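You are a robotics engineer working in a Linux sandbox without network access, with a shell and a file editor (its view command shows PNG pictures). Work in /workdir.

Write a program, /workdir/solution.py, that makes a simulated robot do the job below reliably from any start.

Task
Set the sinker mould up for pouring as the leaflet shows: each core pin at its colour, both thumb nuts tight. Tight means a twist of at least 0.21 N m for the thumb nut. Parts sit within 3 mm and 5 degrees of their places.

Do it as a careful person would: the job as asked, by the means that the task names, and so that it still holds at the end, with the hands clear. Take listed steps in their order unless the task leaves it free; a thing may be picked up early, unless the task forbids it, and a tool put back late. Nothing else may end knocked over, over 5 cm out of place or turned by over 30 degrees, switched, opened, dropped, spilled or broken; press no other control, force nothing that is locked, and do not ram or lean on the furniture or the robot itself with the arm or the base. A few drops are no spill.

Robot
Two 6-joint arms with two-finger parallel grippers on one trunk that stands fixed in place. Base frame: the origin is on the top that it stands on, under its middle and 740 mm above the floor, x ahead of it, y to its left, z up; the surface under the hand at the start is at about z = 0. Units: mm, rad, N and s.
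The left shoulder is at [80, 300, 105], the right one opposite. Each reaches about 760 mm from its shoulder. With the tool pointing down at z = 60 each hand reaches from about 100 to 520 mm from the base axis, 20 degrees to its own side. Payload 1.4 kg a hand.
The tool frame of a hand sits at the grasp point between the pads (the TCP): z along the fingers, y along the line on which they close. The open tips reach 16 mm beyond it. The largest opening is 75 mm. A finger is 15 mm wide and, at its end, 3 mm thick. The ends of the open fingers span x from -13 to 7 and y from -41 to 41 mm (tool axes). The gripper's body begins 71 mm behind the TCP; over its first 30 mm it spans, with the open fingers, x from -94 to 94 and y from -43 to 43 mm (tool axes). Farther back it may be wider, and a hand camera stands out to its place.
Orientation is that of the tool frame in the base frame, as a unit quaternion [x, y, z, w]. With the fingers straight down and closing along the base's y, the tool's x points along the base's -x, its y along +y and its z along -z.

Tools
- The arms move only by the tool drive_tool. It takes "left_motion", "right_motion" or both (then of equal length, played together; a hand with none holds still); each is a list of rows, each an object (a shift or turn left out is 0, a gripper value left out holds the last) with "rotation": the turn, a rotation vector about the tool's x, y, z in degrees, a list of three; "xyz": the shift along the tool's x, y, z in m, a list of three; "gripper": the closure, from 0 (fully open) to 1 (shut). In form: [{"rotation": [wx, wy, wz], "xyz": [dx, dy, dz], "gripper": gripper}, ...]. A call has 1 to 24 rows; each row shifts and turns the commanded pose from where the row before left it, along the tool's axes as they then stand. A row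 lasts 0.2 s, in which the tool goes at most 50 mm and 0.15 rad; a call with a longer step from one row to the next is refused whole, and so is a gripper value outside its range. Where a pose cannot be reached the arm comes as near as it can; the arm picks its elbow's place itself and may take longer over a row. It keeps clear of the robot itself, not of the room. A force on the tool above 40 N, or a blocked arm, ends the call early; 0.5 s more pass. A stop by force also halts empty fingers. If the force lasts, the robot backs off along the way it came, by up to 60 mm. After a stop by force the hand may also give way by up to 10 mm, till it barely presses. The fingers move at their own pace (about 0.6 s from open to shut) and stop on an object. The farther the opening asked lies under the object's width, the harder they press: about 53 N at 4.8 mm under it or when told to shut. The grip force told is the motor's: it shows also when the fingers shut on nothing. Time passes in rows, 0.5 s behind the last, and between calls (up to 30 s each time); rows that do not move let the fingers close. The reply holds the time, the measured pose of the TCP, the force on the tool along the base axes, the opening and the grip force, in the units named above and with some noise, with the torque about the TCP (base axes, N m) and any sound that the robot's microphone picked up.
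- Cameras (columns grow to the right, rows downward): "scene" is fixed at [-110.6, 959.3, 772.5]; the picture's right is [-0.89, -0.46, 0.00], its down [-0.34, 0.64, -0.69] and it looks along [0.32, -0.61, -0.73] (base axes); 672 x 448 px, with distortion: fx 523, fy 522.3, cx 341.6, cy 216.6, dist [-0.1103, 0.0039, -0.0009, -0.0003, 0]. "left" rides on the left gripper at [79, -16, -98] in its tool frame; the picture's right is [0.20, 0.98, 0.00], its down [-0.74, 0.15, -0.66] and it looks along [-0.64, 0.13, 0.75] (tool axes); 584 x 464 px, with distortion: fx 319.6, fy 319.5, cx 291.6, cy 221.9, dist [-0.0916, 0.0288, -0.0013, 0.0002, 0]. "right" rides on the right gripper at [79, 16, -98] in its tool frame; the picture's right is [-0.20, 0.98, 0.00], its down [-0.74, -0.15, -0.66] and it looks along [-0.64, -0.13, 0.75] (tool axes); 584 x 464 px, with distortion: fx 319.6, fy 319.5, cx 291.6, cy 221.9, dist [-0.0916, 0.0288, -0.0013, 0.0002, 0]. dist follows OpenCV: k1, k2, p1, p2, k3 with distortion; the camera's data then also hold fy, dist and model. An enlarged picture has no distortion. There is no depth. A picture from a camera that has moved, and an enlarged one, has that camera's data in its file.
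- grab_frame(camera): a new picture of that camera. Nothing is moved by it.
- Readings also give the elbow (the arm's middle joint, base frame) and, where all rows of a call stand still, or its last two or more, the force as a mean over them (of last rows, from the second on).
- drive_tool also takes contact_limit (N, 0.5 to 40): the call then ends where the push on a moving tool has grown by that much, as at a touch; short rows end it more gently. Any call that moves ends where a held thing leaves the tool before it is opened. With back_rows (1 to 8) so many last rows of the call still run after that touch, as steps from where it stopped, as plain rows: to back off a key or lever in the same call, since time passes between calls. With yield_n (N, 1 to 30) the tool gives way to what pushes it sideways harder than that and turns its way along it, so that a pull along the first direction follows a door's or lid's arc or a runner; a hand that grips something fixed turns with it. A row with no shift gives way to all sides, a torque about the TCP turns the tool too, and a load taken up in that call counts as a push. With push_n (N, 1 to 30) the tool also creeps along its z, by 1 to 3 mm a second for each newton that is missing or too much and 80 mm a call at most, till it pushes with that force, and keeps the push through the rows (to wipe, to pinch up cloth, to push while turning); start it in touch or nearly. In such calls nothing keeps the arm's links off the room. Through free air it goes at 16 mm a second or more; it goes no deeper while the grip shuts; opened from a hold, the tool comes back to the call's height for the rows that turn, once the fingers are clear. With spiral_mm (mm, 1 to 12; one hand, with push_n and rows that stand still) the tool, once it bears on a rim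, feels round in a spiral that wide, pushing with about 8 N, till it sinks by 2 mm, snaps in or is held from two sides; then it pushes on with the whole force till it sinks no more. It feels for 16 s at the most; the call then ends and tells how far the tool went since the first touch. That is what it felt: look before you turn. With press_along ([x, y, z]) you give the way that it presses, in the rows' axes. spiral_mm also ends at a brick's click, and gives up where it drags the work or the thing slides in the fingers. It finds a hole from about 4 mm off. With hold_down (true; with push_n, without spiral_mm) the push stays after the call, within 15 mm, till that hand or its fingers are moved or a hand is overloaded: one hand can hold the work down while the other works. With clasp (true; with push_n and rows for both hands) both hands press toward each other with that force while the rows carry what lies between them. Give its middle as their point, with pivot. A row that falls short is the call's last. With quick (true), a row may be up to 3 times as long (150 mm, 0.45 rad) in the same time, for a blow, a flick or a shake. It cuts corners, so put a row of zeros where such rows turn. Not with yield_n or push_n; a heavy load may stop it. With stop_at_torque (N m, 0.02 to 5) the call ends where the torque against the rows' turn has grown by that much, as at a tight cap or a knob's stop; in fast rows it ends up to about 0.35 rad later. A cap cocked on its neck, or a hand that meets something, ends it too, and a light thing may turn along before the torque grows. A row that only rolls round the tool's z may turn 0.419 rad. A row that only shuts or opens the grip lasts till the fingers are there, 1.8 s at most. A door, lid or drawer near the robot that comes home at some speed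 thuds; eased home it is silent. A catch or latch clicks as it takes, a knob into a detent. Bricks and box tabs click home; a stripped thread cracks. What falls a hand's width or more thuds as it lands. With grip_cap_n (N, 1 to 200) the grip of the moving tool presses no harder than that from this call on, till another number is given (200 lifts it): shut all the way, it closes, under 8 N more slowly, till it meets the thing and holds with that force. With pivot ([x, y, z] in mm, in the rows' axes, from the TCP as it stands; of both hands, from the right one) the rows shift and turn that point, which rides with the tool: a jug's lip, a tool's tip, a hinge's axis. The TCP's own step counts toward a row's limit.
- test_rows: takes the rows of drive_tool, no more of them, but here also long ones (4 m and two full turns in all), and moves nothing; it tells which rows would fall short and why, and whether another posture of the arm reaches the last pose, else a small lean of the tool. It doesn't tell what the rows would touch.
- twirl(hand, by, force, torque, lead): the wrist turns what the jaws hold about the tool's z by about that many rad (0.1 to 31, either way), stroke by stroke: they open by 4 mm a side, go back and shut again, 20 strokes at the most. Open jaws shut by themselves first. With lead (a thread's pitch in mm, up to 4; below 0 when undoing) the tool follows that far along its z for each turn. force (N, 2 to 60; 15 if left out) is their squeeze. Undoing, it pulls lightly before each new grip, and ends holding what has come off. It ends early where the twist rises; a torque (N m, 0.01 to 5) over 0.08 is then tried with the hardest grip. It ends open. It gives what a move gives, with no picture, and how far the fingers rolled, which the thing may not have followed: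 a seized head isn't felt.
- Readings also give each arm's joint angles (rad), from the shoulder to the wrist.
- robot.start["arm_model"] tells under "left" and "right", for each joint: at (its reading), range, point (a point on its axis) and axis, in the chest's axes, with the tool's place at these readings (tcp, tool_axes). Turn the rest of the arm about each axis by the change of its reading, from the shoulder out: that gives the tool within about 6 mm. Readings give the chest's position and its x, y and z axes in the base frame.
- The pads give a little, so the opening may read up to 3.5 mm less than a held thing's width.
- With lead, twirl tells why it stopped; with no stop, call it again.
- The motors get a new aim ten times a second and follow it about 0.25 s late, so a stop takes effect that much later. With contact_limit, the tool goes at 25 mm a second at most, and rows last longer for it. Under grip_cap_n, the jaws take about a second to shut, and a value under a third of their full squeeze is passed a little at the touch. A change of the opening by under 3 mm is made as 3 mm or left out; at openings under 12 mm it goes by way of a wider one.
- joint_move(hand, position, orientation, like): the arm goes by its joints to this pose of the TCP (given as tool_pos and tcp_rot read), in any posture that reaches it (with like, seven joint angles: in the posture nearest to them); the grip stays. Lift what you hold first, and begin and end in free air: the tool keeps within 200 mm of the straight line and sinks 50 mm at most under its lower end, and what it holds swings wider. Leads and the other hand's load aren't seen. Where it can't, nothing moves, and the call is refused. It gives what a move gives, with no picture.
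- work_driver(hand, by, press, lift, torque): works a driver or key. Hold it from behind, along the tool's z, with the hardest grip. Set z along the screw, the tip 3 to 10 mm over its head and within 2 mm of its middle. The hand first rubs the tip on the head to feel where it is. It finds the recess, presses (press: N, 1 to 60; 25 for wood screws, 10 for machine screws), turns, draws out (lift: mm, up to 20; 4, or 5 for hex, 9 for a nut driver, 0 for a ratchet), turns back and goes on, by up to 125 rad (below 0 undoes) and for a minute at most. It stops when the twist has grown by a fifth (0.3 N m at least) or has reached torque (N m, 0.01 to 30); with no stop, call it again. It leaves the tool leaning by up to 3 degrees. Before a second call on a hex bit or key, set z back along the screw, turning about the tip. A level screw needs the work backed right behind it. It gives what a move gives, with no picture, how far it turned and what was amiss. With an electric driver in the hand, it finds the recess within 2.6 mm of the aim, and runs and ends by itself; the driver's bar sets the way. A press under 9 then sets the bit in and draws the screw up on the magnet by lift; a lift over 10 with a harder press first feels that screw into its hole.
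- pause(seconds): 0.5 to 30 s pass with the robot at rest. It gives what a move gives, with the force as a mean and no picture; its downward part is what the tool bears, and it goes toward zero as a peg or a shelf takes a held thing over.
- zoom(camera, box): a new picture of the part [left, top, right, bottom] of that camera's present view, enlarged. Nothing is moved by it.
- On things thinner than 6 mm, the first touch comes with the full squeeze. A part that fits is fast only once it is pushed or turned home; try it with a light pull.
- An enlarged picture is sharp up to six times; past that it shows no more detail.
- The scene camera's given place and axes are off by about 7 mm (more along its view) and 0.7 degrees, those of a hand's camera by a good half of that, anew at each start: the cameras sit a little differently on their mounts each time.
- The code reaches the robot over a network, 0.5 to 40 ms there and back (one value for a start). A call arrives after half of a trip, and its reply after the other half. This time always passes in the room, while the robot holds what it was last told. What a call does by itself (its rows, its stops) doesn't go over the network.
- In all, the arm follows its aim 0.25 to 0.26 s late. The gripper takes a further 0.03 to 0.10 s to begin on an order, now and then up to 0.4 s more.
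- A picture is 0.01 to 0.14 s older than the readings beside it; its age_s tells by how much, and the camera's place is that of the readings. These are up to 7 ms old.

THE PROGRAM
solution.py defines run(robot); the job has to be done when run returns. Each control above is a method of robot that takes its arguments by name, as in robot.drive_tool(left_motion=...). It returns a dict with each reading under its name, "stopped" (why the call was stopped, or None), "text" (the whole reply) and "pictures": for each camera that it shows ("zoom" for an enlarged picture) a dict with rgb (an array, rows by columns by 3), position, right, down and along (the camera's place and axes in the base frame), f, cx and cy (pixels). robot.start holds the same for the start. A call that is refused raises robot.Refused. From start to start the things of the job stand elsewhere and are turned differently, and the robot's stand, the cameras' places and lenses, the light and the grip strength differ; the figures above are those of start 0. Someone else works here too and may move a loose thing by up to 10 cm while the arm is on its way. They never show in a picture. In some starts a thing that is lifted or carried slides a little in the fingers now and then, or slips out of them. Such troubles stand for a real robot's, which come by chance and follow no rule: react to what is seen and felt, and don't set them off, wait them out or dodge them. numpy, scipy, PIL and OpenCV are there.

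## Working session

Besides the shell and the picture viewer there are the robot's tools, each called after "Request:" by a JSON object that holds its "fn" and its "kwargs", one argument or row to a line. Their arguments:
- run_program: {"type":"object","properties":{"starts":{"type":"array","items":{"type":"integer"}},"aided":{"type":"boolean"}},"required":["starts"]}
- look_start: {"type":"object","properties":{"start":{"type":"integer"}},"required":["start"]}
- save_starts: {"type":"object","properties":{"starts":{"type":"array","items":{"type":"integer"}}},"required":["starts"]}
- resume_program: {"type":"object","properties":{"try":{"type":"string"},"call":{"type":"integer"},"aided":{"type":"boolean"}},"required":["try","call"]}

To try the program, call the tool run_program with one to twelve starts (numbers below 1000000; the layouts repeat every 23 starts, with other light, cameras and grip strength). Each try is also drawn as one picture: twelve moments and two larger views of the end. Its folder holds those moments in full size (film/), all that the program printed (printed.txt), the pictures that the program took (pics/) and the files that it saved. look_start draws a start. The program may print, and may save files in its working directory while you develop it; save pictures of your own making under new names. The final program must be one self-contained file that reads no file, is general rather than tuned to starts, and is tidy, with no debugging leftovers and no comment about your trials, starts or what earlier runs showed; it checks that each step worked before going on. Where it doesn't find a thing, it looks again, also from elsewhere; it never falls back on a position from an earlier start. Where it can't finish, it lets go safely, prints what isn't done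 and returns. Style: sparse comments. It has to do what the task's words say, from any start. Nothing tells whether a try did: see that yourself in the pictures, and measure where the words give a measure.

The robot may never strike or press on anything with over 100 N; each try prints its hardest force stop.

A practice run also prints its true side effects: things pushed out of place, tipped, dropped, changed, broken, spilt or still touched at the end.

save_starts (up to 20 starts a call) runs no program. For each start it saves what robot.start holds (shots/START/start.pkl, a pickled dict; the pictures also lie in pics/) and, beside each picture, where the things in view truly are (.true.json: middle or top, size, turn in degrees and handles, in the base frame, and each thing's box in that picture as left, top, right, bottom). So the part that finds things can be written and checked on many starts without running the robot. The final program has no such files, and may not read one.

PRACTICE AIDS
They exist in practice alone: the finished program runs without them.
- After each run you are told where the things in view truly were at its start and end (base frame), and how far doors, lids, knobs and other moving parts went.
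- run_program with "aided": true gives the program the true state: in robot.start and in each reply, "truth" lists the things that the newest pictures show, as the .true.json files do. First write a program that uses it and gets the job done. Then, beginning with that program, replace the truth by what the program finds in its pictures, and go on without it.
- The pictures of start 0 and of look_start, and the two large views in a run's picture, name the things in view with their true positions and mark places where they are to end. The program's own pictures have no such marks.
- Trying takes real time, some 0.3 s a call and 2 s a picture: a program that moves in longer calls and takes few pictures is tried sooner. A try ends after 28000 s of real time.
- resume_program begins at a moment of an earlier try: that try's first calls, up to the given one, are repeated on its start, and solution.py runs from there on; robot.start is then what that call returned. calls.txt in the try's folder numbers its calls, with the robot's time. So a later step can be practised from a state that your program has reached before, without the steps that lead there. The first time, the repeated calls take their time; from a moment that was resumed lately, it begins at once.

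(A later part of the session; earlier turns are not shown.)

```bash
cd /workdir && cat src/00_geom* src/10_shapes*
```

```text
"""Sets the sinker mould up: dowels, core pins, top half, spacers, thumb nuts.

Lengths are in mm, angles in rad; poses are 4 x 4 matrices in the base frame.
"""
from contextlib import suppress
from copy import copy
from dataclasses import dataclass
from functools import cache, partial
from itertools import islice, permutations, product

import cv2
import numpy as np
from scipy import ndimage
from scipy.spatial.transform import Rotation


class Trouble(Exception):
    """A step did not work, and may be tried again."""


class Impasse(Exception):
    """The job cannot go on."""


# ---------------------------------------------------------------- geometry

def rot(v):
    return cv2.Rodrigues(np.array(v, float))[0]


def rotvec(R):
    return Rotation.from_matrix(R).as_rotvec()


def rx(a):
    return rot((a, 0, 0))


def ry(a):
    return rot((0, a, 0))


def rz(a):
    return rot((0, 0, a))


def pose(R=None, p=(0, 0, 0)):
    T = np.eye(4)
    if R is not None:
        T[:3, :3] = R
    T[:3, 3] = p
    return T


def shift(x, y, z):
    return pose(None, (x, y, z))


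def inv(T):
    return pose(T[:3, :3].T, -T[:3, :3].T @ T[:3, 3])


def apply(T, points):
    return np.asarray(points, float) @ T[:3, :3].T + T[:3, 3]


def nudge(d):
    return pose(rot(d[3:]), d[:3])


def moved(T, d):
    """T shifted and turned about its own origin, along the base axes."""
    return pose(rot(d[3:]) @ T[:3, :3], T[:3, 3] + d[:3])


def between(A, B):
    """The d for which moved(A, d) is B."""
    return np.r_[B[:3, 3] - A[:3, 3], rotvec(B[:3, :3] @ A[:3, :3].T)]


def norm(v):
    return np.linalg.norm(v, axis=-1)


def unit(v):
    return v / np.maximum(norm(v), 1e-9)[..., None]


def angle(a, b):
    return float(np.arccos(np.clip(unit(a) @ unit(b), -1, 1)))


def heading(v):
    return float(np.arctan2(v[1], v[0]))


def lying(axis, centre):
    """A pose with z along the axis and y level."""
    z = unit(np.array(axis, float))
    y = unit(np.cross(UP, z))
    return pose(np.column_stack([np.cross(y, z), y, z]), centre)


UP = np.array([0., 0., 1.])
DOWN = np.diag([-1., 1., -1.])
SIDES = {'left': 1, 'right': -1}
JOINT_LOW = np.array([-2.583, -1.535, 0.035, -1.535, 0.035, -2.059])
JOINT_HIGH = np.array([3.019, 2.059, 3.054, 1.535, 3.106, 2.059])
UPPER_ARM, FOREARM, WRIST, HAND = 264., (-60., 0., 245.), 74.1, (44., 0., 166.2)
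OPEN = 75.
TIP = 15.5


def links(side, q):
    """The frames of the six links and the tool, from the foot of the arm."""
    steps = [pose(rz(-side * q[0]), (0, 0, 105)), pose(ry(q[1]), (20, 0, 0)),
             pose(ry(q[2]), (0, 0, UPPER_ARM)), pose(ry(q[3]), FOREARM),
             pose(rx(side * (np.pi / 2 - q[4])), (0, 0, WRIST)), pose(rz(-side * q[5])),
             shift(*HAND)]
    for i in range(1, 7):
        steps[i] = steps[i - 1] @ steps[i]
    return steps


def solve_joints(side, T):
    """Joint angles, elbow up, for a tool pose seen from the foot of the arm; or None."""
    wrist = T[:3, 3] - T[:3, :3] @ HAND - (0, 0, 105)
    swing = heading(wrist)
    R = rz(-swing) @ T[:3, :3]
    lean = -np.arcsin(np.clip(R[1, 2], -1, 1))
    pitch = np.arctan2(R[0, 2], R[2, 2]) % (2 * np.pi)
    roll = heading((rx(-lean) @ ry(-pitch) @ R)[:, 0])
    out = norm(wrist[:2]) - 20 - WRIST * np.sin(pitch)
    up = wrist[2] - WRIST * np.cos(pitch)
    a, b = UPPER_ARM, norm(FOREARM)
    cos_bend = (out * out + up * up - a * a - b * b) / (2 * a * b)
    if abs(cos_bend) > 0.97:
        return None
    bend = np.arccos(cos_bend)
    shoulder = np.arctan2(out, up) - np.arctan2(b * np.sin(bend), a + b * cos_bend)
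    elbow = bend - np.arctan2(FOREARM[0], FOREARM[2])
    return np.array([-side * swing, shoulder, elbow, pitch - shoulder - elbow,
                     np.pi / 2 - side * lean, -side * roll])


# ---------------------------------------------------------------- shapes
# A shape gives, for an eye in its own frame, rows of (point, direction) on the edges it shows.
# The mould's frame: on the table under the block, x from 10 g to 30 g, y away from the marks.

HOLES = [(-54., 13.), (54., 13.)]
STUDS = [(-72., -6.), (72., -6.)]
GROOVES = [-33., 0., 33.]
PARTING, STUD_TOP = 26., 69.
COLOURS = ('red', 'yellow', 'blue')


def line(a, b, n):
    a, b = np.array(a, float), np.array(b, float)
    along = (np.arange(n)[:, None] + 1) / (n + 1)
    return np.hstack([a + along * (b - a), np.tile(unit(b - a), (n, 1))])


def ring(r, z, n, at=(0, 0)):
    a = np.arange(n) * 2 * np.pi / n
    c, s = np.cos(a), np.sin(a)
    return np.column_stack([at[0] + r * c, at[1] + r * s, z + 0 * a, -s, c, 0 * a])


def frame(x0, x1, y0, y1, z, gap):
    corners = np.array([(x0, y0, z), (x1, y0, z), (x1, y1, z), (x0, y1, z), (x0, y0, z)])
    return np.vstack([line(a, b, max(2, int(norm(b - a) / gap)))
                      for a, b in zip(corners, corners[1:])])


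def faces_eye(E, eye):
    return (eye[0] - E[:, 0]) * E[:, 4] > (eye[1] - E[:, 1]) * E[:, 3]


def flanks(r, z0, z1, n, eye, at=(0, 0)):
    to_eye = eye[:2] - at
    half = np.arccos(min(1., r / max(norm(to_eye), 1e-6)))
    spots = [at + r * np.array([np.cos(a), np.sin(a)])
             for a in (heading(to_eye) - half, heading(to_eye) + half)]
    return np.vstack([line((*p, z0), (*p, z1), n) for p in spots])


def slab(outline, z_low, eye):
    """The silhouette of an upright prism, from the outline of its top."""
    E = outline.copy()
    E[faces_eye(E, eye), 2] = z_low
    return E


def not_behind(E, eye, boxes):
    ray = eye - E[:, :3] + 1e-9
    shown = np.ones(len(E), bool)
    for low, high in boxes:
        a, b = (np.add(low, 0.4) - E[:, :3]) / ray, (np.add(high, -0.4) - E[:, :3]) / ray
        enter, leave = np.minimum(a, b).max(1), np.maximum(a, b).min(1)
        shown &= (leave < enter) | (leave < 0)
    return E[shown]


def turned(profile, rims, bore=0., n=36):
    """The shape of a round part, from its (radius, z) profile and the corners that show."""
    r, z = np.array(profile, float).T
    rings = [ring(r[i], z[i], n if r[i] > 3 else 10) for i in rims] + ([ring(bore, z[-1], n)] if bore else [])
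    walls = [i for i in range(len(r) - 1) if r[i] == r[i + 1]]
    steps = np.array([0.4, 1, 2, 4, 7, 11, 16])[:, None, None]

    def shape(eye):
        E = np.vstack(rings + [flanks(r[i], z[i], z[i + 1], int((z[i + 1] - z[i]) ** 0.75), eye)
                               for i in walls])
        way = E[:, :3] + steps * unit(eye - E[:, :3])
        inside = norm(way[..., :2]) < np.interp(way[..., 2], z, r, 0, 0) - 0.03
        return E[~inside.any(0)]
    return shape


PLATE = frame(-99.8, 99.8, -74.8, 34.9, 7.1, 5)
MARKS = np.vstack([frame(x - 9.05, x + 9.05, -73.45, -65.35, 8.35, 2.6) for x in GROOVES])
BOLTS = np.vstack([ring(5.25, 12.8, 10, (x, -60)) for x in (-88, 88)])
RAIL = frame(-49.8, 49.8, -55.9, -40.3, 18.7, 7)
BLOCK = np.vstack([frame(-86, 86, -27.05, 27.05, PARTING, 4)]
                  + [ring(5.15, PARTING, 16, at) for at in HOLES])
TOP_RIM = frame(-86, 86, -27, 27, 8, 4)
TOP_HOLES = np.vstack([ring(5.5, 8, 20, at) for at in HOLES] + [ring(4.8, 8, 20, at) for at in STUDS])
TOP_FACE = np.vstack([TOP_RIM, TOP_HOLES] + [ring(7., 8, 14, (x, 0)) for x in GROOVES])
PIN_BOARD = frame(-109.7, 109.7, -56.7, 56.7, 7.5, 6)
RACKS = np.vstack([frame(60, 96, -44, 44, 20, 5)] + [ring(5.5, 20, 30, (78, y)) for y in (-22, 22)]
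                  + [frame(-22.5, -12.5, y - 12.5, y + 12.5, 13, 4) for y in (-44, 0, 44)])
PEG_BOARD = frame(-112.2, 112.2, -39.7, 39.7, 9.5, 5)


def stud_edges(at, z_low, eye):
    crown = ring(3.9, STUD_TOP - 1, 20, at)
    return np.vstack([flanks(3.9, z_low, STUD_TOP - 2, 10, eye, at), crown[~faces_eye(crown, eye)]])


def open_mould(eye):
    E = [slab(PLATE, 1.1, eye), MARKS, BOLTS, RAIL, BLOCK] + [stud_edges(s, 28, eye) for s in STUDS]
    return not_behind(np.vstack(E), eye, [((-86, -27, 8), (86, 27, 26)),
                                          ((-49, -55, 8), (49, -41, 18.5))])


def shut_mould(eye):
    E = [slab(PLATE, 1.1, eye), MARKS, BOLTS, TOP_FACE + (0, 0, 34, 0, 0, 0)]
    E += [stud_edges(s, 44, eye) for s in STUDS]
    return not_behind(np.vstack(E), eye, [((-86, -27, 8), (86, 27, 42))]
                      + [((x - 7, -63, 19), (x + 7, -27, 33)) for x in GROOVES])


dowel_head = turned([(5, 0), (5, 12.7), (3.8, 14)], (1, 2), n=24)


def pin_board(eye):
    return np.vstack([slab(PIN_BOARD, 0.5, eye), RACKS])


def peg_board(eye):
    """The board of the float kit beside the mould, with its stem, belly and antenna."""
    return np.vstack([slab(PEG_BOARD, 0.5, eye), flanks(2.5, 45, 160, 18, eye, (-82, 0)),
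                      ring(22.7, 58, 24, (-2, 0)), flanks(5, 12, 55, 8, eye, (78, 0))])


def solid(x0, x1, y0, y1, z0, z1, corner=0.):
    """An upright box with rounded corners: centre, half sizes, corner radius."""
    low, high = np.array([x0, y0, z0], float), np.array([x1, y1, z1], float)
    return np.r_[(low + high) / 2, (high - low) / 2, corner]


def post(r, z0, z1, at=(0, 0)):
    return solid(at[0] - r, at[0] + r, at[1] - r, at[1] + r, z0, z1, r)


@dataclass
class Kind:
    shape: object
    solids: list
    count: int = 1
    outline: np.ndarray = None  # edges of its top face
    skin: np.ndarray = None     # points that show its colour
    tint: str = None
    tell: object = None         # the shape of what tells it from its likes
    plain: float = 0.45         # the least score of a sighting that counts
    rest: float = 0.            # height of its origin over what it rests on
    width: float = 0.           # between the fingers
    hold: float = 0.            # where along its z it is pinched
    bite: float = 0.            # how far the fingertips reach past that point
    weight: float = 0.
    catches: tuple = ()         # the heights over its place at which it may catch


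KINDS = {
    'mould': Kind(open_mould,
                  [solid(-100, 100, -75, 35, 0, 8), solid(-86, 86, -27, 27, 0, PARTING),
                   solid(-50, 50, -56, -40, 0, 19.5)] + [post(4, 0, STUD_TOP, at) for at in STUDS]
                  + [post(6, 0, 13, (x, -60)) for x in (-88, 88)],
                  outline=np.vstack([PLATE, MARKS]), skin=RAIL[:, :3], tint='grey'),
    'pin board': Kind(pin_board,
                      [solid(-110, 110, -57, 57, 0, 8), solid(60, 96, -44, 44, 0, 20)]
                      + [solid(-23, -12, y - 13, y + 13, 0, 13) for y in (-44, 0, 44)],
                      outline=PIN_BOARD, skin=frame(-90, 90, -40, 40, 8, 15)[:, :3], tint='dark wood',
                      plain=0.6),
    'peg board': Kind(peg_board,
                      [solid(-113, 113, -40, 40, 0, 10), solid(-100, -64, -18, 18, 0, 34),
                       post(12, 0, 165, (-82, 0)), post(26, 0, 60, (-2, 0)), post(10, 0, 68, (78, 0))],
                      outline=PEG_BOARD, skin=frame(-100, 100, -30, 30, 10, 15)[:, :3], tint='dark wood',
                      plain=0.6),
    'stand': Kind(None, [post(51, 0, 45)]),
    'foot': Kind(None, [solid(-36, 36, -100, 100, 0, 4), post(36, 0, 140)]),
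    'top': Kind(lambda eye: TOP_FACE, [solid(-86, 86, -27, 27, -8, 8)], outline=TOP_FACE,
                skin=frame(-80, 80, -22, 22, 8, 15)[:, :3], tint='grey', tell=lambda eye: TOP_HOLES,
                plain=0.55, rest=8, width=54, bite=-1, weight=3.8, catches=(43, 26, 15)),
    'dowel': Kind(turned([(3.8, -14), (5, -12.7), (5, 12.7), (3.8, 14)], (0, 1, 2, 3), n=24),
                  [post(5, -14, 14)], 2, ring(4.6, 13.5, 24), ring(2, 14, 6)[:, :3], 'grey',
                  rest=14, width=10, hold=9, bite=5, catches=(13,)),
    'spacer': Kind(turned([(9.35, -5), (9.95, -4.3), (9.95, 4.3), (9.35, 5)], (1, 2), bore=4.46),
                   [post(10, -5, 5)], 2, np.vstack([ring(9.8, 5, 36), ring(4.46, 5, 20)]),
                   ring(7, 5, 12)[:, :3], 'grey', lambda eye: ring(4.46, 5, 24),
                   rest=5, width=20, bite=2.5, catches=(27, 10)),
    'nut': Kind(turned([(9, -7.5), (9.01, -1.71), (15.15, -1.7), (15.15, 6.4), (14, 7.5)],
                       (0, 2, 3), bore=4.3),
                [post(15.5, -7.5, 7.5)], 2, np.vstack([ring(15, 7.5, 40), ring(4.3, 7.5, 24)]),
                ring(9, 7.5, 12)[:, :3], 'yellow', lambda eye: ring(4.3, 7.5, 24),
                rest=7.5, width=30.5, hold=2.5, bite=6, catches=(17,)),
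}
KINDS.update({colour: Kind(
    turned([(5, -17), (7, -15), (7, 15), (5, 17), (shaft, 17.01), (shaft, 76)], (0, 1, 2, 3, 5), n=30),
    [post(6.5, -17, 17), post(1.8, 17, 77)], skin=np.vstack([ring(5, z, 8) for z in (-12, -4, 4, 12)])[:, :3],
    tint=colour, tell=partial(flanks, shaft, 22, 75, 25), rest=6.5, width=13, bite=4, catches=(2,))
    for colour, shaft in zip(COLOURS, (1., 1.4, 1.8))})
BOARDS = ('peg board', 'pin board')
ROUND = ('dowel', 'spacer', 'nut')
PARTS = ('dowel', *COLOURS, 'top', 'spacer', 'nut')


@dataclass(eq=False)
class Thing:
    name: str
    T: np.ndarray
    score: float = 0.
    cov: np.ndarray = None
    placed: bool = False
    misses: int = 0

    @property
    def kind(self):
        return KINDS[self.name]

    @property
    def at(self):
        return self.T[:3, 3]

    @property
    def upright(self):
        return abs(self.T[2, 2]) > 0.8

    @property
    def span(self):
        return apply(self.T, np.vstack([hull(box) for box in self.kind.solids]))


def hull(box):
    """Points that span a solid."""
    if box[6]:
        return np.vstack([ring(box[6], box[2] + z, 12, box[:2])[:, :3] for z in (-box[5], box[5])])
    return box[:3] + box[3:6] * list(product((-1, 1), repeat=3))


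def beads(a, b, n, r):
    return np.column_stack([np.linspace(a, b, n), np.full(n, r)])


def carry(T, balls):
    return np.column_stack([apply(T, balls[:, :3]), balls[:, 3]])


def balls_of(kind):
    """Balls (centre, radius) that roughly fill a kind of thing."""
    balls = []
    for box in kind.solids:
        r = box[3:6].min()
        ticks = [np.linspace(r - half, half - r, 2 * int(np.ceil((half - r) / 12)) + 1) for half in box[3:6]]
        balls += [(*box[:3] + p, r) for p in product(*ticks) if not box[6] or norm(p[:2]) < box[6] - r + 0.1]
    return np.array(balls)


# A finger, from its tip back: z, the x of its slanted edge, thickness.
FINGER = np.array([(TIP, -4, 3), (-14, -30, 7), (-35, -50, 14), (-47, -70, 19), (-55, -95, 22),
                   (-75, -95, 22)])


def finger_slice(z, side, width, n=2):
    back, thick = (np.interp(-z, -FINGER[:, 0], FINGER[:, i]) for i in (1, 2))
    return [(x, side * (width / 2 + y), z) for x in np.linspace(back, 7, n) for y in (0, thick)]


def hand_bodies(width, own_view):
    """Convex bodies that make up the hand, in the tool frame."""
    bodies = [finger_slice(a, side, width) + finger_slice(b, side, width)
              for a, b in zip(FINGER[:, 0], FINGER[1:, 0]) for side in (-1, 1)]
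    bodies.append(hull(solid(-96, 10, -48, 48, -103, -71)))
    return bodies if own_view else bodies + [hull(solid(-80, 110, -40, 40, -190, -90))]


@cache
def hand_balls(width):
    balls = [(*p, r) for back, n, r in ((0, 4, 0), (4, 3, 0), (9, 3, 0), (15, 4, 1), (23, 5, 2),
                                        (33, 6, 3), (45, 6, 4), (58, 6, 5), (68, 7, 6), (83, 4, 6))
             for side in (-1, 1) for p in finger_slice(TIP - back, side, width, n)]
    balls += [(x, y, -85, 16) for x in (-80, -44, -5) for y in (-32, 0, 32)]
    balls += [(-44, 0, z, 36) for z in (-115, -145, -175)] + [(x, 0, -124, 16) for x in (10, 35, 60)]
    return np.array(balls + [(88, y, -111, 18) for y in (-18, 18)], float)


ROUGH_HAND = np.array([(0, 0, -15, 35), (-45, 0, -75, 62), (-44, 0, -150, 42), (30, 0, -115, 35),
                       (85, 0, -111, 36)], float)
LINK_BALLS = {1: beads((0, 0, 0), (0, 0, UPPER_ARM), 8, 44),
              2: np.vstack([(0, 0, 0, 48), (-40, 0, 20, 48), beads((-60, 0, 40), FOREARM, 7, 38)]),
              3: np.array([(-25, 0, 30, 36), (-58, 0, WRIST, 40)], float)}
POLE = np.vstack([(0, 0, 50, 45), beads((-5, 0, 85), (-140, 0, 510), 16, 26)])
FOLDED = np.array([0, -0.45, 1.6, 1.4, np.pi / 2, 0])


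def arm_balls(frames):
    return np.vstack([carry(frames[link], balls) for link, balls in LINK_BALLS.items()])
```

```bash
cd /workdir && cat src/30_arms* src/40_world*
```

```text
# ---------------------------------------------------------------- arms

PLAY = np.radians([0.15, 0.35, 0.35, 0.25, 0.2, 0.2])  # by how much friction lets a joint trail
STIFFNESS = np.array([80e3, 80e3, 80e3, 10e3, 10e3, 10e3])


def twists(axes, origins, point):
    return np.hstack([np.cross(axes, point - origins), axes]).T


def freedoms(T, point):
    """How a point shifts and turns as the frame that carries it is nudged."""
    R = T[:3, :3]
    return np.hstack([np.vstack([R, 0 * R]), twists(R.T, T[:3, 3], point)])


def rows_between(A, B):
    d = between(A, B)
    return max(norm(d[:3]) / 49, norm(d[3:]) / 0.147)


def densified(path, step):
    legs = [np.linspace(a, b, int(abs(b - a).max() / step) + 2)[1:] for a, b in zip(path, path[1:])]
    return np.vstack([path[0], *legs])


class Arm:
    """An arm, with the errors of its joint readings, of its foot and of its camera's mount."""

    def __init__(self, robot, name):
        self.robot, self.name, self.side = robot, name, SIDES[name]
        self.foot = shift(60, 300 * self.side, 0)
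        self.error = np.zeros(18)
        self.home = np.delete(robot.start[f'{name}_joint angles'], 2)
        self.refit()
        self.read(robot.start)
        told = inv(self.nominal(self.q)) @ camera_pose(robot.start['pictures'][name])
        self.mount = pose(told[:3, :3], (78.56, -16.3 * self.side, -97.8))
        self.aim, self.sag = self.q, np.zeros(6)
        self.drift = np.inf  # rows since the commanded pose was last set outright
        self.load = self.hold = None

    def refit(self):
        """Places the foot, taking the readings of the TCP's position to be right in the home posture."""
        told, true = (links(self.side, self.home + error)[-1][:3, 3] for error in (0, self.error[:6]))
        self.base = self.foot @ nudge(self.error[6:12]) @ shift(*told - true)

    def nominal(self, q):
        return self.foot @ links(self.side, q)[-1]

    def frames(self, q):
        return self.base @ np.array(links(self.side, q + self.error[:6]))

    def tool(self, q=None):
        return self.frames(self.q if q is None else q)[-1]

    def camera(self, q=None):
        return self.tool(q) @ self.mount @ nudge(self.error[12:])

    def jacobian(self, q, point):
        F = self.frames(q)[:6]
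        signs = np.array([-self.side, 1, 1, 1, -self.side, -self.side])[:, None]
        return twists(signs * F[range(6), :3, (2, 1, 1, 1, 0, 2)], F[:, :3, 3], point)

    def joints(self, T):
        q = solve_joints(self.side, inv(self.base) @ T)
        if q is not None:
            q = q - self.error[:6]
            if np.all(q > JOINT_LOW + 0.04) and np.all(q < JOINT_HIGH - 0.04):
                return q
        return None

    def read(self, reply):
        """Takes the readings; the tool's pose refines the coarser joint angles."""
        def get(key):
            return np.array(reply[f'{self.name}_{key}'], float)
        q = np.delete(get('joint angles'), 2)
        told = pose(Rotation.from_quat(get('tcp_rot')).as_matrix(), get('tool_pos'))
        J = self.jacobian(q, self.tool(q)[:3, 3])
        weighted = J.T * np.repeat([1e-4, 1], 3)
        self.q = q + np.linalg.solve(weighted @ J + np.eye(6), weighted @ between(self.nominal(q), told))
        self.width, self.twist = float(get('gripper_width')), get('ft_torque')[2]

    def call(self, control, **options):
        """Runs a control that may leave the commanded pose anywhere near the measured one."""
        try:
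            reply = getattr(self.robot, control)(**options)
        except self.robot.Refused as refusal:
            raise Trouble(str(refusal)) from refusal
        self.read(reply)
        self.aim, self.drift = self.q, np.inf
        if reply['stopped']:
            raise Trouble(reply['stopped'])

    def lead(self, q, press=0.):
        """How far the aim has to lie from q to bear the load and press down with that force."""
        T = self.tool(q) @ self.hold if self.load else self.tool(q)
        lift = (self.load.kind.weight if self.load else 0) - press
        return self.sag + lift * self.jacobian(q, T[:3, 3])[2] / STIFFNESS

    def jump(self, q):
        """Goes by the joints, which sets the commanded pose outright."""
        self.sag = np.zeros(6)
        aim = np.clip(q + self.lead(q), JOINT_LOW + 0.01, JOINT_HIGH - 0.01)
        T = self.nominal(aim)
        self.call('joint_move', hand=self.name, position=T[:3, 3].tolist(), like=np.insert(aim, 2, 0).tolist(),
                  orientation=Rotation.from_matrix(T[:3, :3]).as_quat().tolist())
        self.aim, self.drift = aim, 0

    def regain(self):
        """Takes the arm up again where a stop has left it."""
        self.call('pause', seconds=1.)
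        self.jump(self.q)

    def drive(self, aims, width=None, **options):
        aims = np.clip(aims, JOINT_LOW, JOINT_HIGH)
        poses = [self.nominal(self.aim)]
        for a, b in zip([self.aim, *aims], aims):
            n = int(rows_between(poses[-1], self.nominal(b)) * 1.05) + 1
            poses += [self.nominal(q) for q in np.linspace(a, b, n + 1)[1:]]
        rows = [{'xyz': (S[:3, 3] / 1000).tolist(), 'rotation': np.degrees(rotvec(S[:3, :3])).tolist()}
                for S in (inv(A) @ B for A, B in zip(poses, poses[1:]))]
        if width is not None:
            rows[0]['gripper'] = float(np.clip(1 - width / OPEN, 0, 1))
        drift = self.drift + len(rows)
        for i in range(0, len(rows), 24):
            self.call('drive_tool', **{self.name + '_motion': rows[i:i + 24]}, **options)
        self.aim, self.drift = aims[-1], drift

    def grip(self, width, **options):
        self.drive([self.aim] * 2, width, **options)

    def eased(self, path, pace, press=0.):
        """Aims that ease along a path of joint angles, each joint led by its friction."""
        dense = densified([self.q, *path], 0.03)
        tools = [self.nominal(q) for q in dense]
        way = np.cumsum([0] + [rows_between(A, B) + 1e-6 for A, B in zip(tools, tools[1:])])
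        n = int(way[-1] / pace) + 3
        steps = np.minimum(np.minimum(np.arange(n), np.arange(n)[::-1]) + 1, 3)
        marks = np.cumsum([0, *steps]) / steps.sum() * way[-1]
        stations = np.column_stack([np.interp(marks, way, angles) for angles in dense.T])
        aims, ahead = [], np.zeros(6)
        for last, q in zip(stations, stations[1:]):
            ahead = np.clip(ahead + 2 * (q - last), -PLAY, PLAY)
            aims.append(q + ahead + self.lead(q, press))
        return aims

    def rocked(self, q, point, size, press=0.):
        """Aims that rock the hand about a point, less and less, to shake the joints' friction off."""
        J = self.jacobian(q, apply(self.tool(q), point))
        axis = size * self.frames(q)[0][:3, :3] @ (0.8, 1, 0.3)
        swing = np.clip(np.linalg.lstsq(J, np.r_[0, 0, 0, axis], rcond=None)[0], -2 * size, 2 * size)
        return [q + self.lead(q, press) + swing * (-1) ** i * share
                for i, share in enumerate(np.r_[np.linspace(1, 0.1, 11), 0])]

    def follow(self, path, pace, width=None, press=0., **options):
        aims = self.eased(path, pace, press)
        self.drive(aims + aims[-1:] * 2, width, **options)

    def line_to(self, T):
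        start = self.tool()
        d = between(start, T)
        path = [self.joints(moved(start, d * s)) for s in np.linspace(0, 1, int(norm(d[:3]) / 12) + 2)[1:]]
        if path[-1] is None:
            raise Trouble('out of reach')
        return [q for q in path if q is not None]

    def glide(self, T, point, pace=0.2, rock=0.025, press=0.):
        """Goes straight to T; gives by how much that point of the hand misses its place."""
        path = self.line_to(T)
        self.drive(self.eased(path, pace) + self.rocked(path[-1], point, rock, press))
        return apply(self.tool(), point) - apply(T, point)

    def press(self, T, point, force):
        """Presses straight down towards T with that force and eases off; gives the miss."""
        q = self.line_to(T)[-1]
        ramp = [q + self.lead(q, share * force) for share in np.linspace(0, 1, 6)]
        self.drive(ramp + self.rocked(q, point, 0.015, force) + ramp[::-1])
        return apply(self.tool(), point) - apply(T, point)

    def wring(self, point, torque):
        """Adds a clockwise torque (N m) about the upright through that point."""
        self.drive([self.aim - 1000 * torque * self.jacobian(self.q, point)[5] / STIFFNESS] * 3)

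    def relax(self):
        self.drive([self.q + self.sag] * 2)

    def settle(self, T, point, within):
        """Glides to T in free air, and learns how far the joints rest from their aim."""
        for _ in range(3):
            miss = self.glide(T, point)
            self.sag = np.clip(self.sag + 0.75 * (self.joints(T) - self.q), -0.03, 0.03)
            if norm(miss * (1, 1, 0.5)) < within:
                break
        return miss


# ---------------------------------------------------------------- calibration

ARM_DOUBT = np.r_[np.radians([1.5, 0.8, 0.8, 2, 2, 2]), np.repeat([3, 0.009, 4, 0.006], 3)]
DOUBT = np.r_[ARM_DOUBT, ARM_DOUBT, np.repeat([10, 0.012], 3), 1e3, 1e3, 10]
BACKLASH = 0.0015


class Rig:
    """Fits the errors of arms and cameras, and the mould's place, to all sightings of the mould."""

    def __init__(self, robot):
        self.arms = {name: Arm(robot, name) for name in SIDES}
        self.scene = camera_pose(robot.start['pictures']['scene'])
        self.errors = np.zeros(len(DOUBT))
        self.share = {'left': slice(0, 18), 'right': slice(18, 36), 'scene': slice(36, 42)}
        for name, arm in self.arms.items():
            arm.error = self.errors[self.share[name]]
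        self.cov = np.diag(DOUBT ** 2)
        self.sightings, self.first = [], None

    def camera(self, name, q):
        return self.arms[name].camera(q) if name in SIDES else self.scene @ nudge(self.errors[36:42])

    @property
    def mould(self):
        x, y, turn = self.errors[42:]
        return moved(self.first, np.array([x, y, 0, 0, 0, turn]))

    def influence(self, name, q, point):
        """How the errors displace a thing seen at that point, and the noise on top of that."""
        H = np.zeros((6, len(DOUBT)))
        lens = freedoms(self.camera(name, q), point)
        noise = spread(0.15, 0.15, 0.001, 0.001)
        if name in SIDES:
            arm = self.arms[name]
            J = arm.jacobian(q, point)
            lens = np.hstack([J, freedoms(arm.foot, point), lens])
            lens[:3, :6] -= arm.jacobian(arm.home, arm.tool(arm.home)[:3, 3])[:3]
            noise = noise + J @ J.T * BACKLASH ** 2
        H[:, self.share[name]] = lens
        if self.first is not None:
            H[:, 42:] = -freedoms(shift(*self.mould[:3, 3]), point)[:, (0, 1, 5)]
        return H, noise

    def count(self, name):
        return sum(sighting[0] == name for sighting in self.sightings)

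    def doubt(self, name, q, point):
        H, noise = self.influence(name, q, point)
        return H @ self.cov @ H.T + noise

    def sight(self, view, seen):
        if self.first is None:
            self.first = pose(rz(heading(seen.T[:, 0])), seen.at * (1, 1, 0))
        self.sightings.append((view.camera, view.q, inv(view.T) @ seen.T, 2 * seen.cov))
        for turn in range(3):
            information, pull = np.diag(DOUBT ** -2), self.errors / DOUBT ** 2
            for name, q, relative, cov in self.sightings:
                T = self.camera(name, q) @ relative
                H, noise = self.influence(name, q, T[:3, 3])
                miss, weight = between(self.mould, T), np.linalg.inv(cov + noise)
                if turn:
                    weight /= 1 + miss @ weight @ miss / 30
                information += H.T @ weight @ H
                pull += H.T @ weight @ miss
            self.cov = np.linalg.inv(information)
            self.errors -= self.cov @ pull
            for arm in self.arms.values():
                arm.refit()


# ---------------------------------------------------------------- room to move

CELL = 10.
GRID = np.dstack(np.meshgrid(np.arange(-250, 761, CELL), np.arange(-950, 951, CELL), 0., indexing='ij'))
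LEVELS = (0, 10, 20, 30, 45, 60, 80, 100, 130, 160, 200, 240, 300)
UNSEEN = 500.
SLACKS = (0, 1, 12)  # how far the map is taken to overstate things, as other ways run out


class World:
    """The known things, and a map of how high anything else may stand."""

    def __init__(self):
        self.things = [Thing('stand', np.eye(4))]
        x, y = GRID[..., 0], GRID[..., 1]
        self.height = np.where((x > 0) & (x < 640) & (abs(y) < 400),
                               np.clip(2 * (x - 425), 170, 280), UNSEEN)
        self.bare = np.zeros(x.shape, bool)
        self.surveyed = False
        self.fields = {}

    def named(self, *names):
        return [thing for thing in self.things if thing.name in names]

    def loose(self, name):
        return sorted((t for t in self.named(name) if not t.placed), key=lambda t: -t.score)

    def levels(self, spot, thing=None):
        """The heights of what a thing at that spot might rest on."""
        return [0.] + [t.at[2] + box[2] + box[5] for t in self.named('mould', 'top', *BOARDS) if t is not thing
                       for box in t.kind.solids if np.all(abs(apply(inv(t.T), spot) - box[:3])[:2] < box[3:5] + 10)]

    def carve(self, view):
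        """Lowers the map to the rays that end on wood or on a known thing."""
        shade = view.shade_map()
        free = cv2.medianBlur(has_tint(shade, 'brown').astype(np.uint8), 3)
        for thing in self.things:
            for box in thing.kind.solids:
                view.paint(free, np.minimum(apply(thing.T, hull(box)), (np.inf, np.inf, 70)), 8, 1)
        room = cv2.distanceTransform(np.pad(free[1:-1, 1:-1], 1), cv2.DIST_L2, 3)
        # The fixed camera may see in under a leaning leaflet.
        trusted = (GRID[..., 0] < 420) | (view.camera != 'scene')
        for z in LEVELS:
            points = GRID + z * UP
            clear = sample(room, view.project(points)) > 6 * view.scale(points)
            self.height[clear & trusted & view.steep(points) & (self.height > z)] = z
        uv = view.project(GRID)
        self.bare |= view.shows(uv) & view.steep(GRID) & has_tint(sample(shade, uv), 'wood')
        self.fields = {}

    def heights(self, bold):
        """The map with the leaflets leaning back; if bold, with all else sloping like them."""
        x, clear = GRID[..., 0], self.height == 0
        foot = ndimage.minimum_filter1d(np.where(clear, x, 415).max(0), 5)
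        slope = np.where((x > foot) & clear.any(0), 2 * (x - foot), UNSEEN)
        if bold:
            slope = np.minimum(slope, 2 * ndimage.distance_transform_edt(~clear, CELL)) - 15
        heights = np.where(x < 640, np.minimum(self.height, slope), self.height)
        if not self.surveyed and not self.named('peg board'):
            # The map cannot show anything as thin as the stem on that board.
            for mould in self.named('mould'):
                heights = np.maximum(heights, 165 * (norm(GRID - mould.at) > 240))
        return heights

    def gaps_to_map(self, balls, slack):
        bold = slack > 0
        if bold not in self.fields:
            above = (np.arange(UNSEEN // CELL + 4) + 0.5) * CELL > self.heights(bold)[..., None]
            self.fields[bold] = ndimage.distance_transform_edt(above, CELL)
        cells = (balls[:, :3] - GRID[0, 0] - UP * CELL / 2) / CELL
        gaps = ndimage.map_coordinates(self.fields[bold], cells.T, order=1, mode='nearest')
        return gaps - balls[:, 3] + slack


class Room:
    """Measures how far an arm and its load keep from everything else."""

    def __init__(self, world, arm, other, skip=(), slack=0.):
        self.world, self.arm, self.slack = world, arm, slack
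        boxes = [(shift(*-box[:3]) @ inv(thing.T), box) for thing in world.things
                 if thing not in skip and thing is not arm.load for box in thing.kind.solids]
        self.frames, self.boxes = (np.array(column) for column in zip(*boxes))
        frames = other.frames(other.q)
        self.balls = np.vstack([POLE, arm_balls(frames), carry(frames[-1], ROUGH_HAND)])

    def gaps(self, balls, which=slice(None)):
        frames, boxes = self.frames[which], self.boxes[which, None]
        local = balls[:, :3] @ frames[:, :3, :3].transpose(0, 2, 1) + frames[:, None, :3, 3]
        out = abs(local) - boxes[..., 3:6]
        flat = out[..., :2] + boxes[..., 6:]
        side = norm(np.maximum(flat, 0)) + np.minimum(flat.max(-1), 0) - boxes[..., 6]
        return (np.hypot(np.maximum(side, 0), np.maximum(out[..., 2], 0))
                + np.minimum(np.maximum(side, out[..., 2]), 0) - balls[:, 3])

    def around(self, balls):
        """The least gap between these balls and anything that stands on the table."""
        middle = balls[:, :3].mean(0)
        bound = np.array([[*middle, (norm(balls[:, :3] - middle) + balls[:, 3]).max()]])
        near = self.gaps(bound)[:, 0] < 40
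        return min(self.gaps(balls, near).min(initial=40), self.world.gaps_to_map(balls, self.slack).min())

    def at(self, q, width, load=None):
        frames = self.arm.frames(q)
        hand = hand_balls(round(width))
        hand = carry(frames[-1], hand if load is None else np.vstack([hand, load]))
        limbs = arm_balls(frames)
        rough = np.vstack([limbs, carry(frames[-1], ROUGH_HAND)])
        return min(self.around(hand), self.around(limbs[-4:]), (hand[:, 2] - hand[:, 3]).min() * 2,
                   ball_gap(rough[2:], self.balls) + 15, ball_gap(hand, limbs[:8]) + 10)


def ball_gap(a, b):
    return (norm(a[:, None, :3] - b[:, :3]) - a[:, 3:] - b[:, 3]).min()


def raised(arm, q, height):
    """A like posture with the TCP at that height, leaning outward where the wrist must."""
    q = q.copy()
    for _ in range(30):
        tcp = arm.tool(q)[:3, 3]
        if tcp[2] > height - 1:
            break
        J = arm.jacobian(q, tcp)[:, 1:4] * np.repeat([0.3, 1, 40], [2, 1, 3])[:, None]
        J[:, 2] *= q[3] < JOINT_HIGH[3] - 0.06
        q[1:4] += np.linalg.solve(J.T @ J + 200 * np.eye(3), J[2] * min(height - tcp[2], 20))
        q = np.clip(q, JOINT_LOW + 0.04, JOINT_HIGH - 0.04)
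    return q


def route(room, goal, width, margin):
    """A path of joint angles to the goal, as low as keeps the margin; or None."""
    arm = room.arm
    load = carry(arm.hold, balls_of(arm.load.kind)) if arm.load else None
    ends = [(arm.tool(q)[:3, 3], min(room.at(q, width, load) - 2, margin)) for q in (arm.q, goal)]

    def shortfall(q):
        tcp = arm.tool(q)[:3, 3]
        return min(margin, *(gap + 0.1 * norm(tcp - end) for end, gap in ends)) - room.at(q, width, load)

    paths = [[raised(arm, arm.q, z), raised(arm, goal, z), goal] for z in (0, 110, 150, 200, 260, 330)]
    folded = [np.r_[q[0], FOLDED[1:]] for q in (arm.q, goal)]
    paths += [[a, *via, b, goal] for a, b, _ in (paths[0], paths[4])
              for via in ([np.mean(folded, 0)], folded[:1], folded[1:], folded)]
    best, least = None, 0.6 * margin
    for path in paths:
        worst = max(map(shortfall, densified([arm.q, *path], 0.05)))
        if worst <= 0:
            return path
        if worst < least:
            best, least = path, worst
    return best
```

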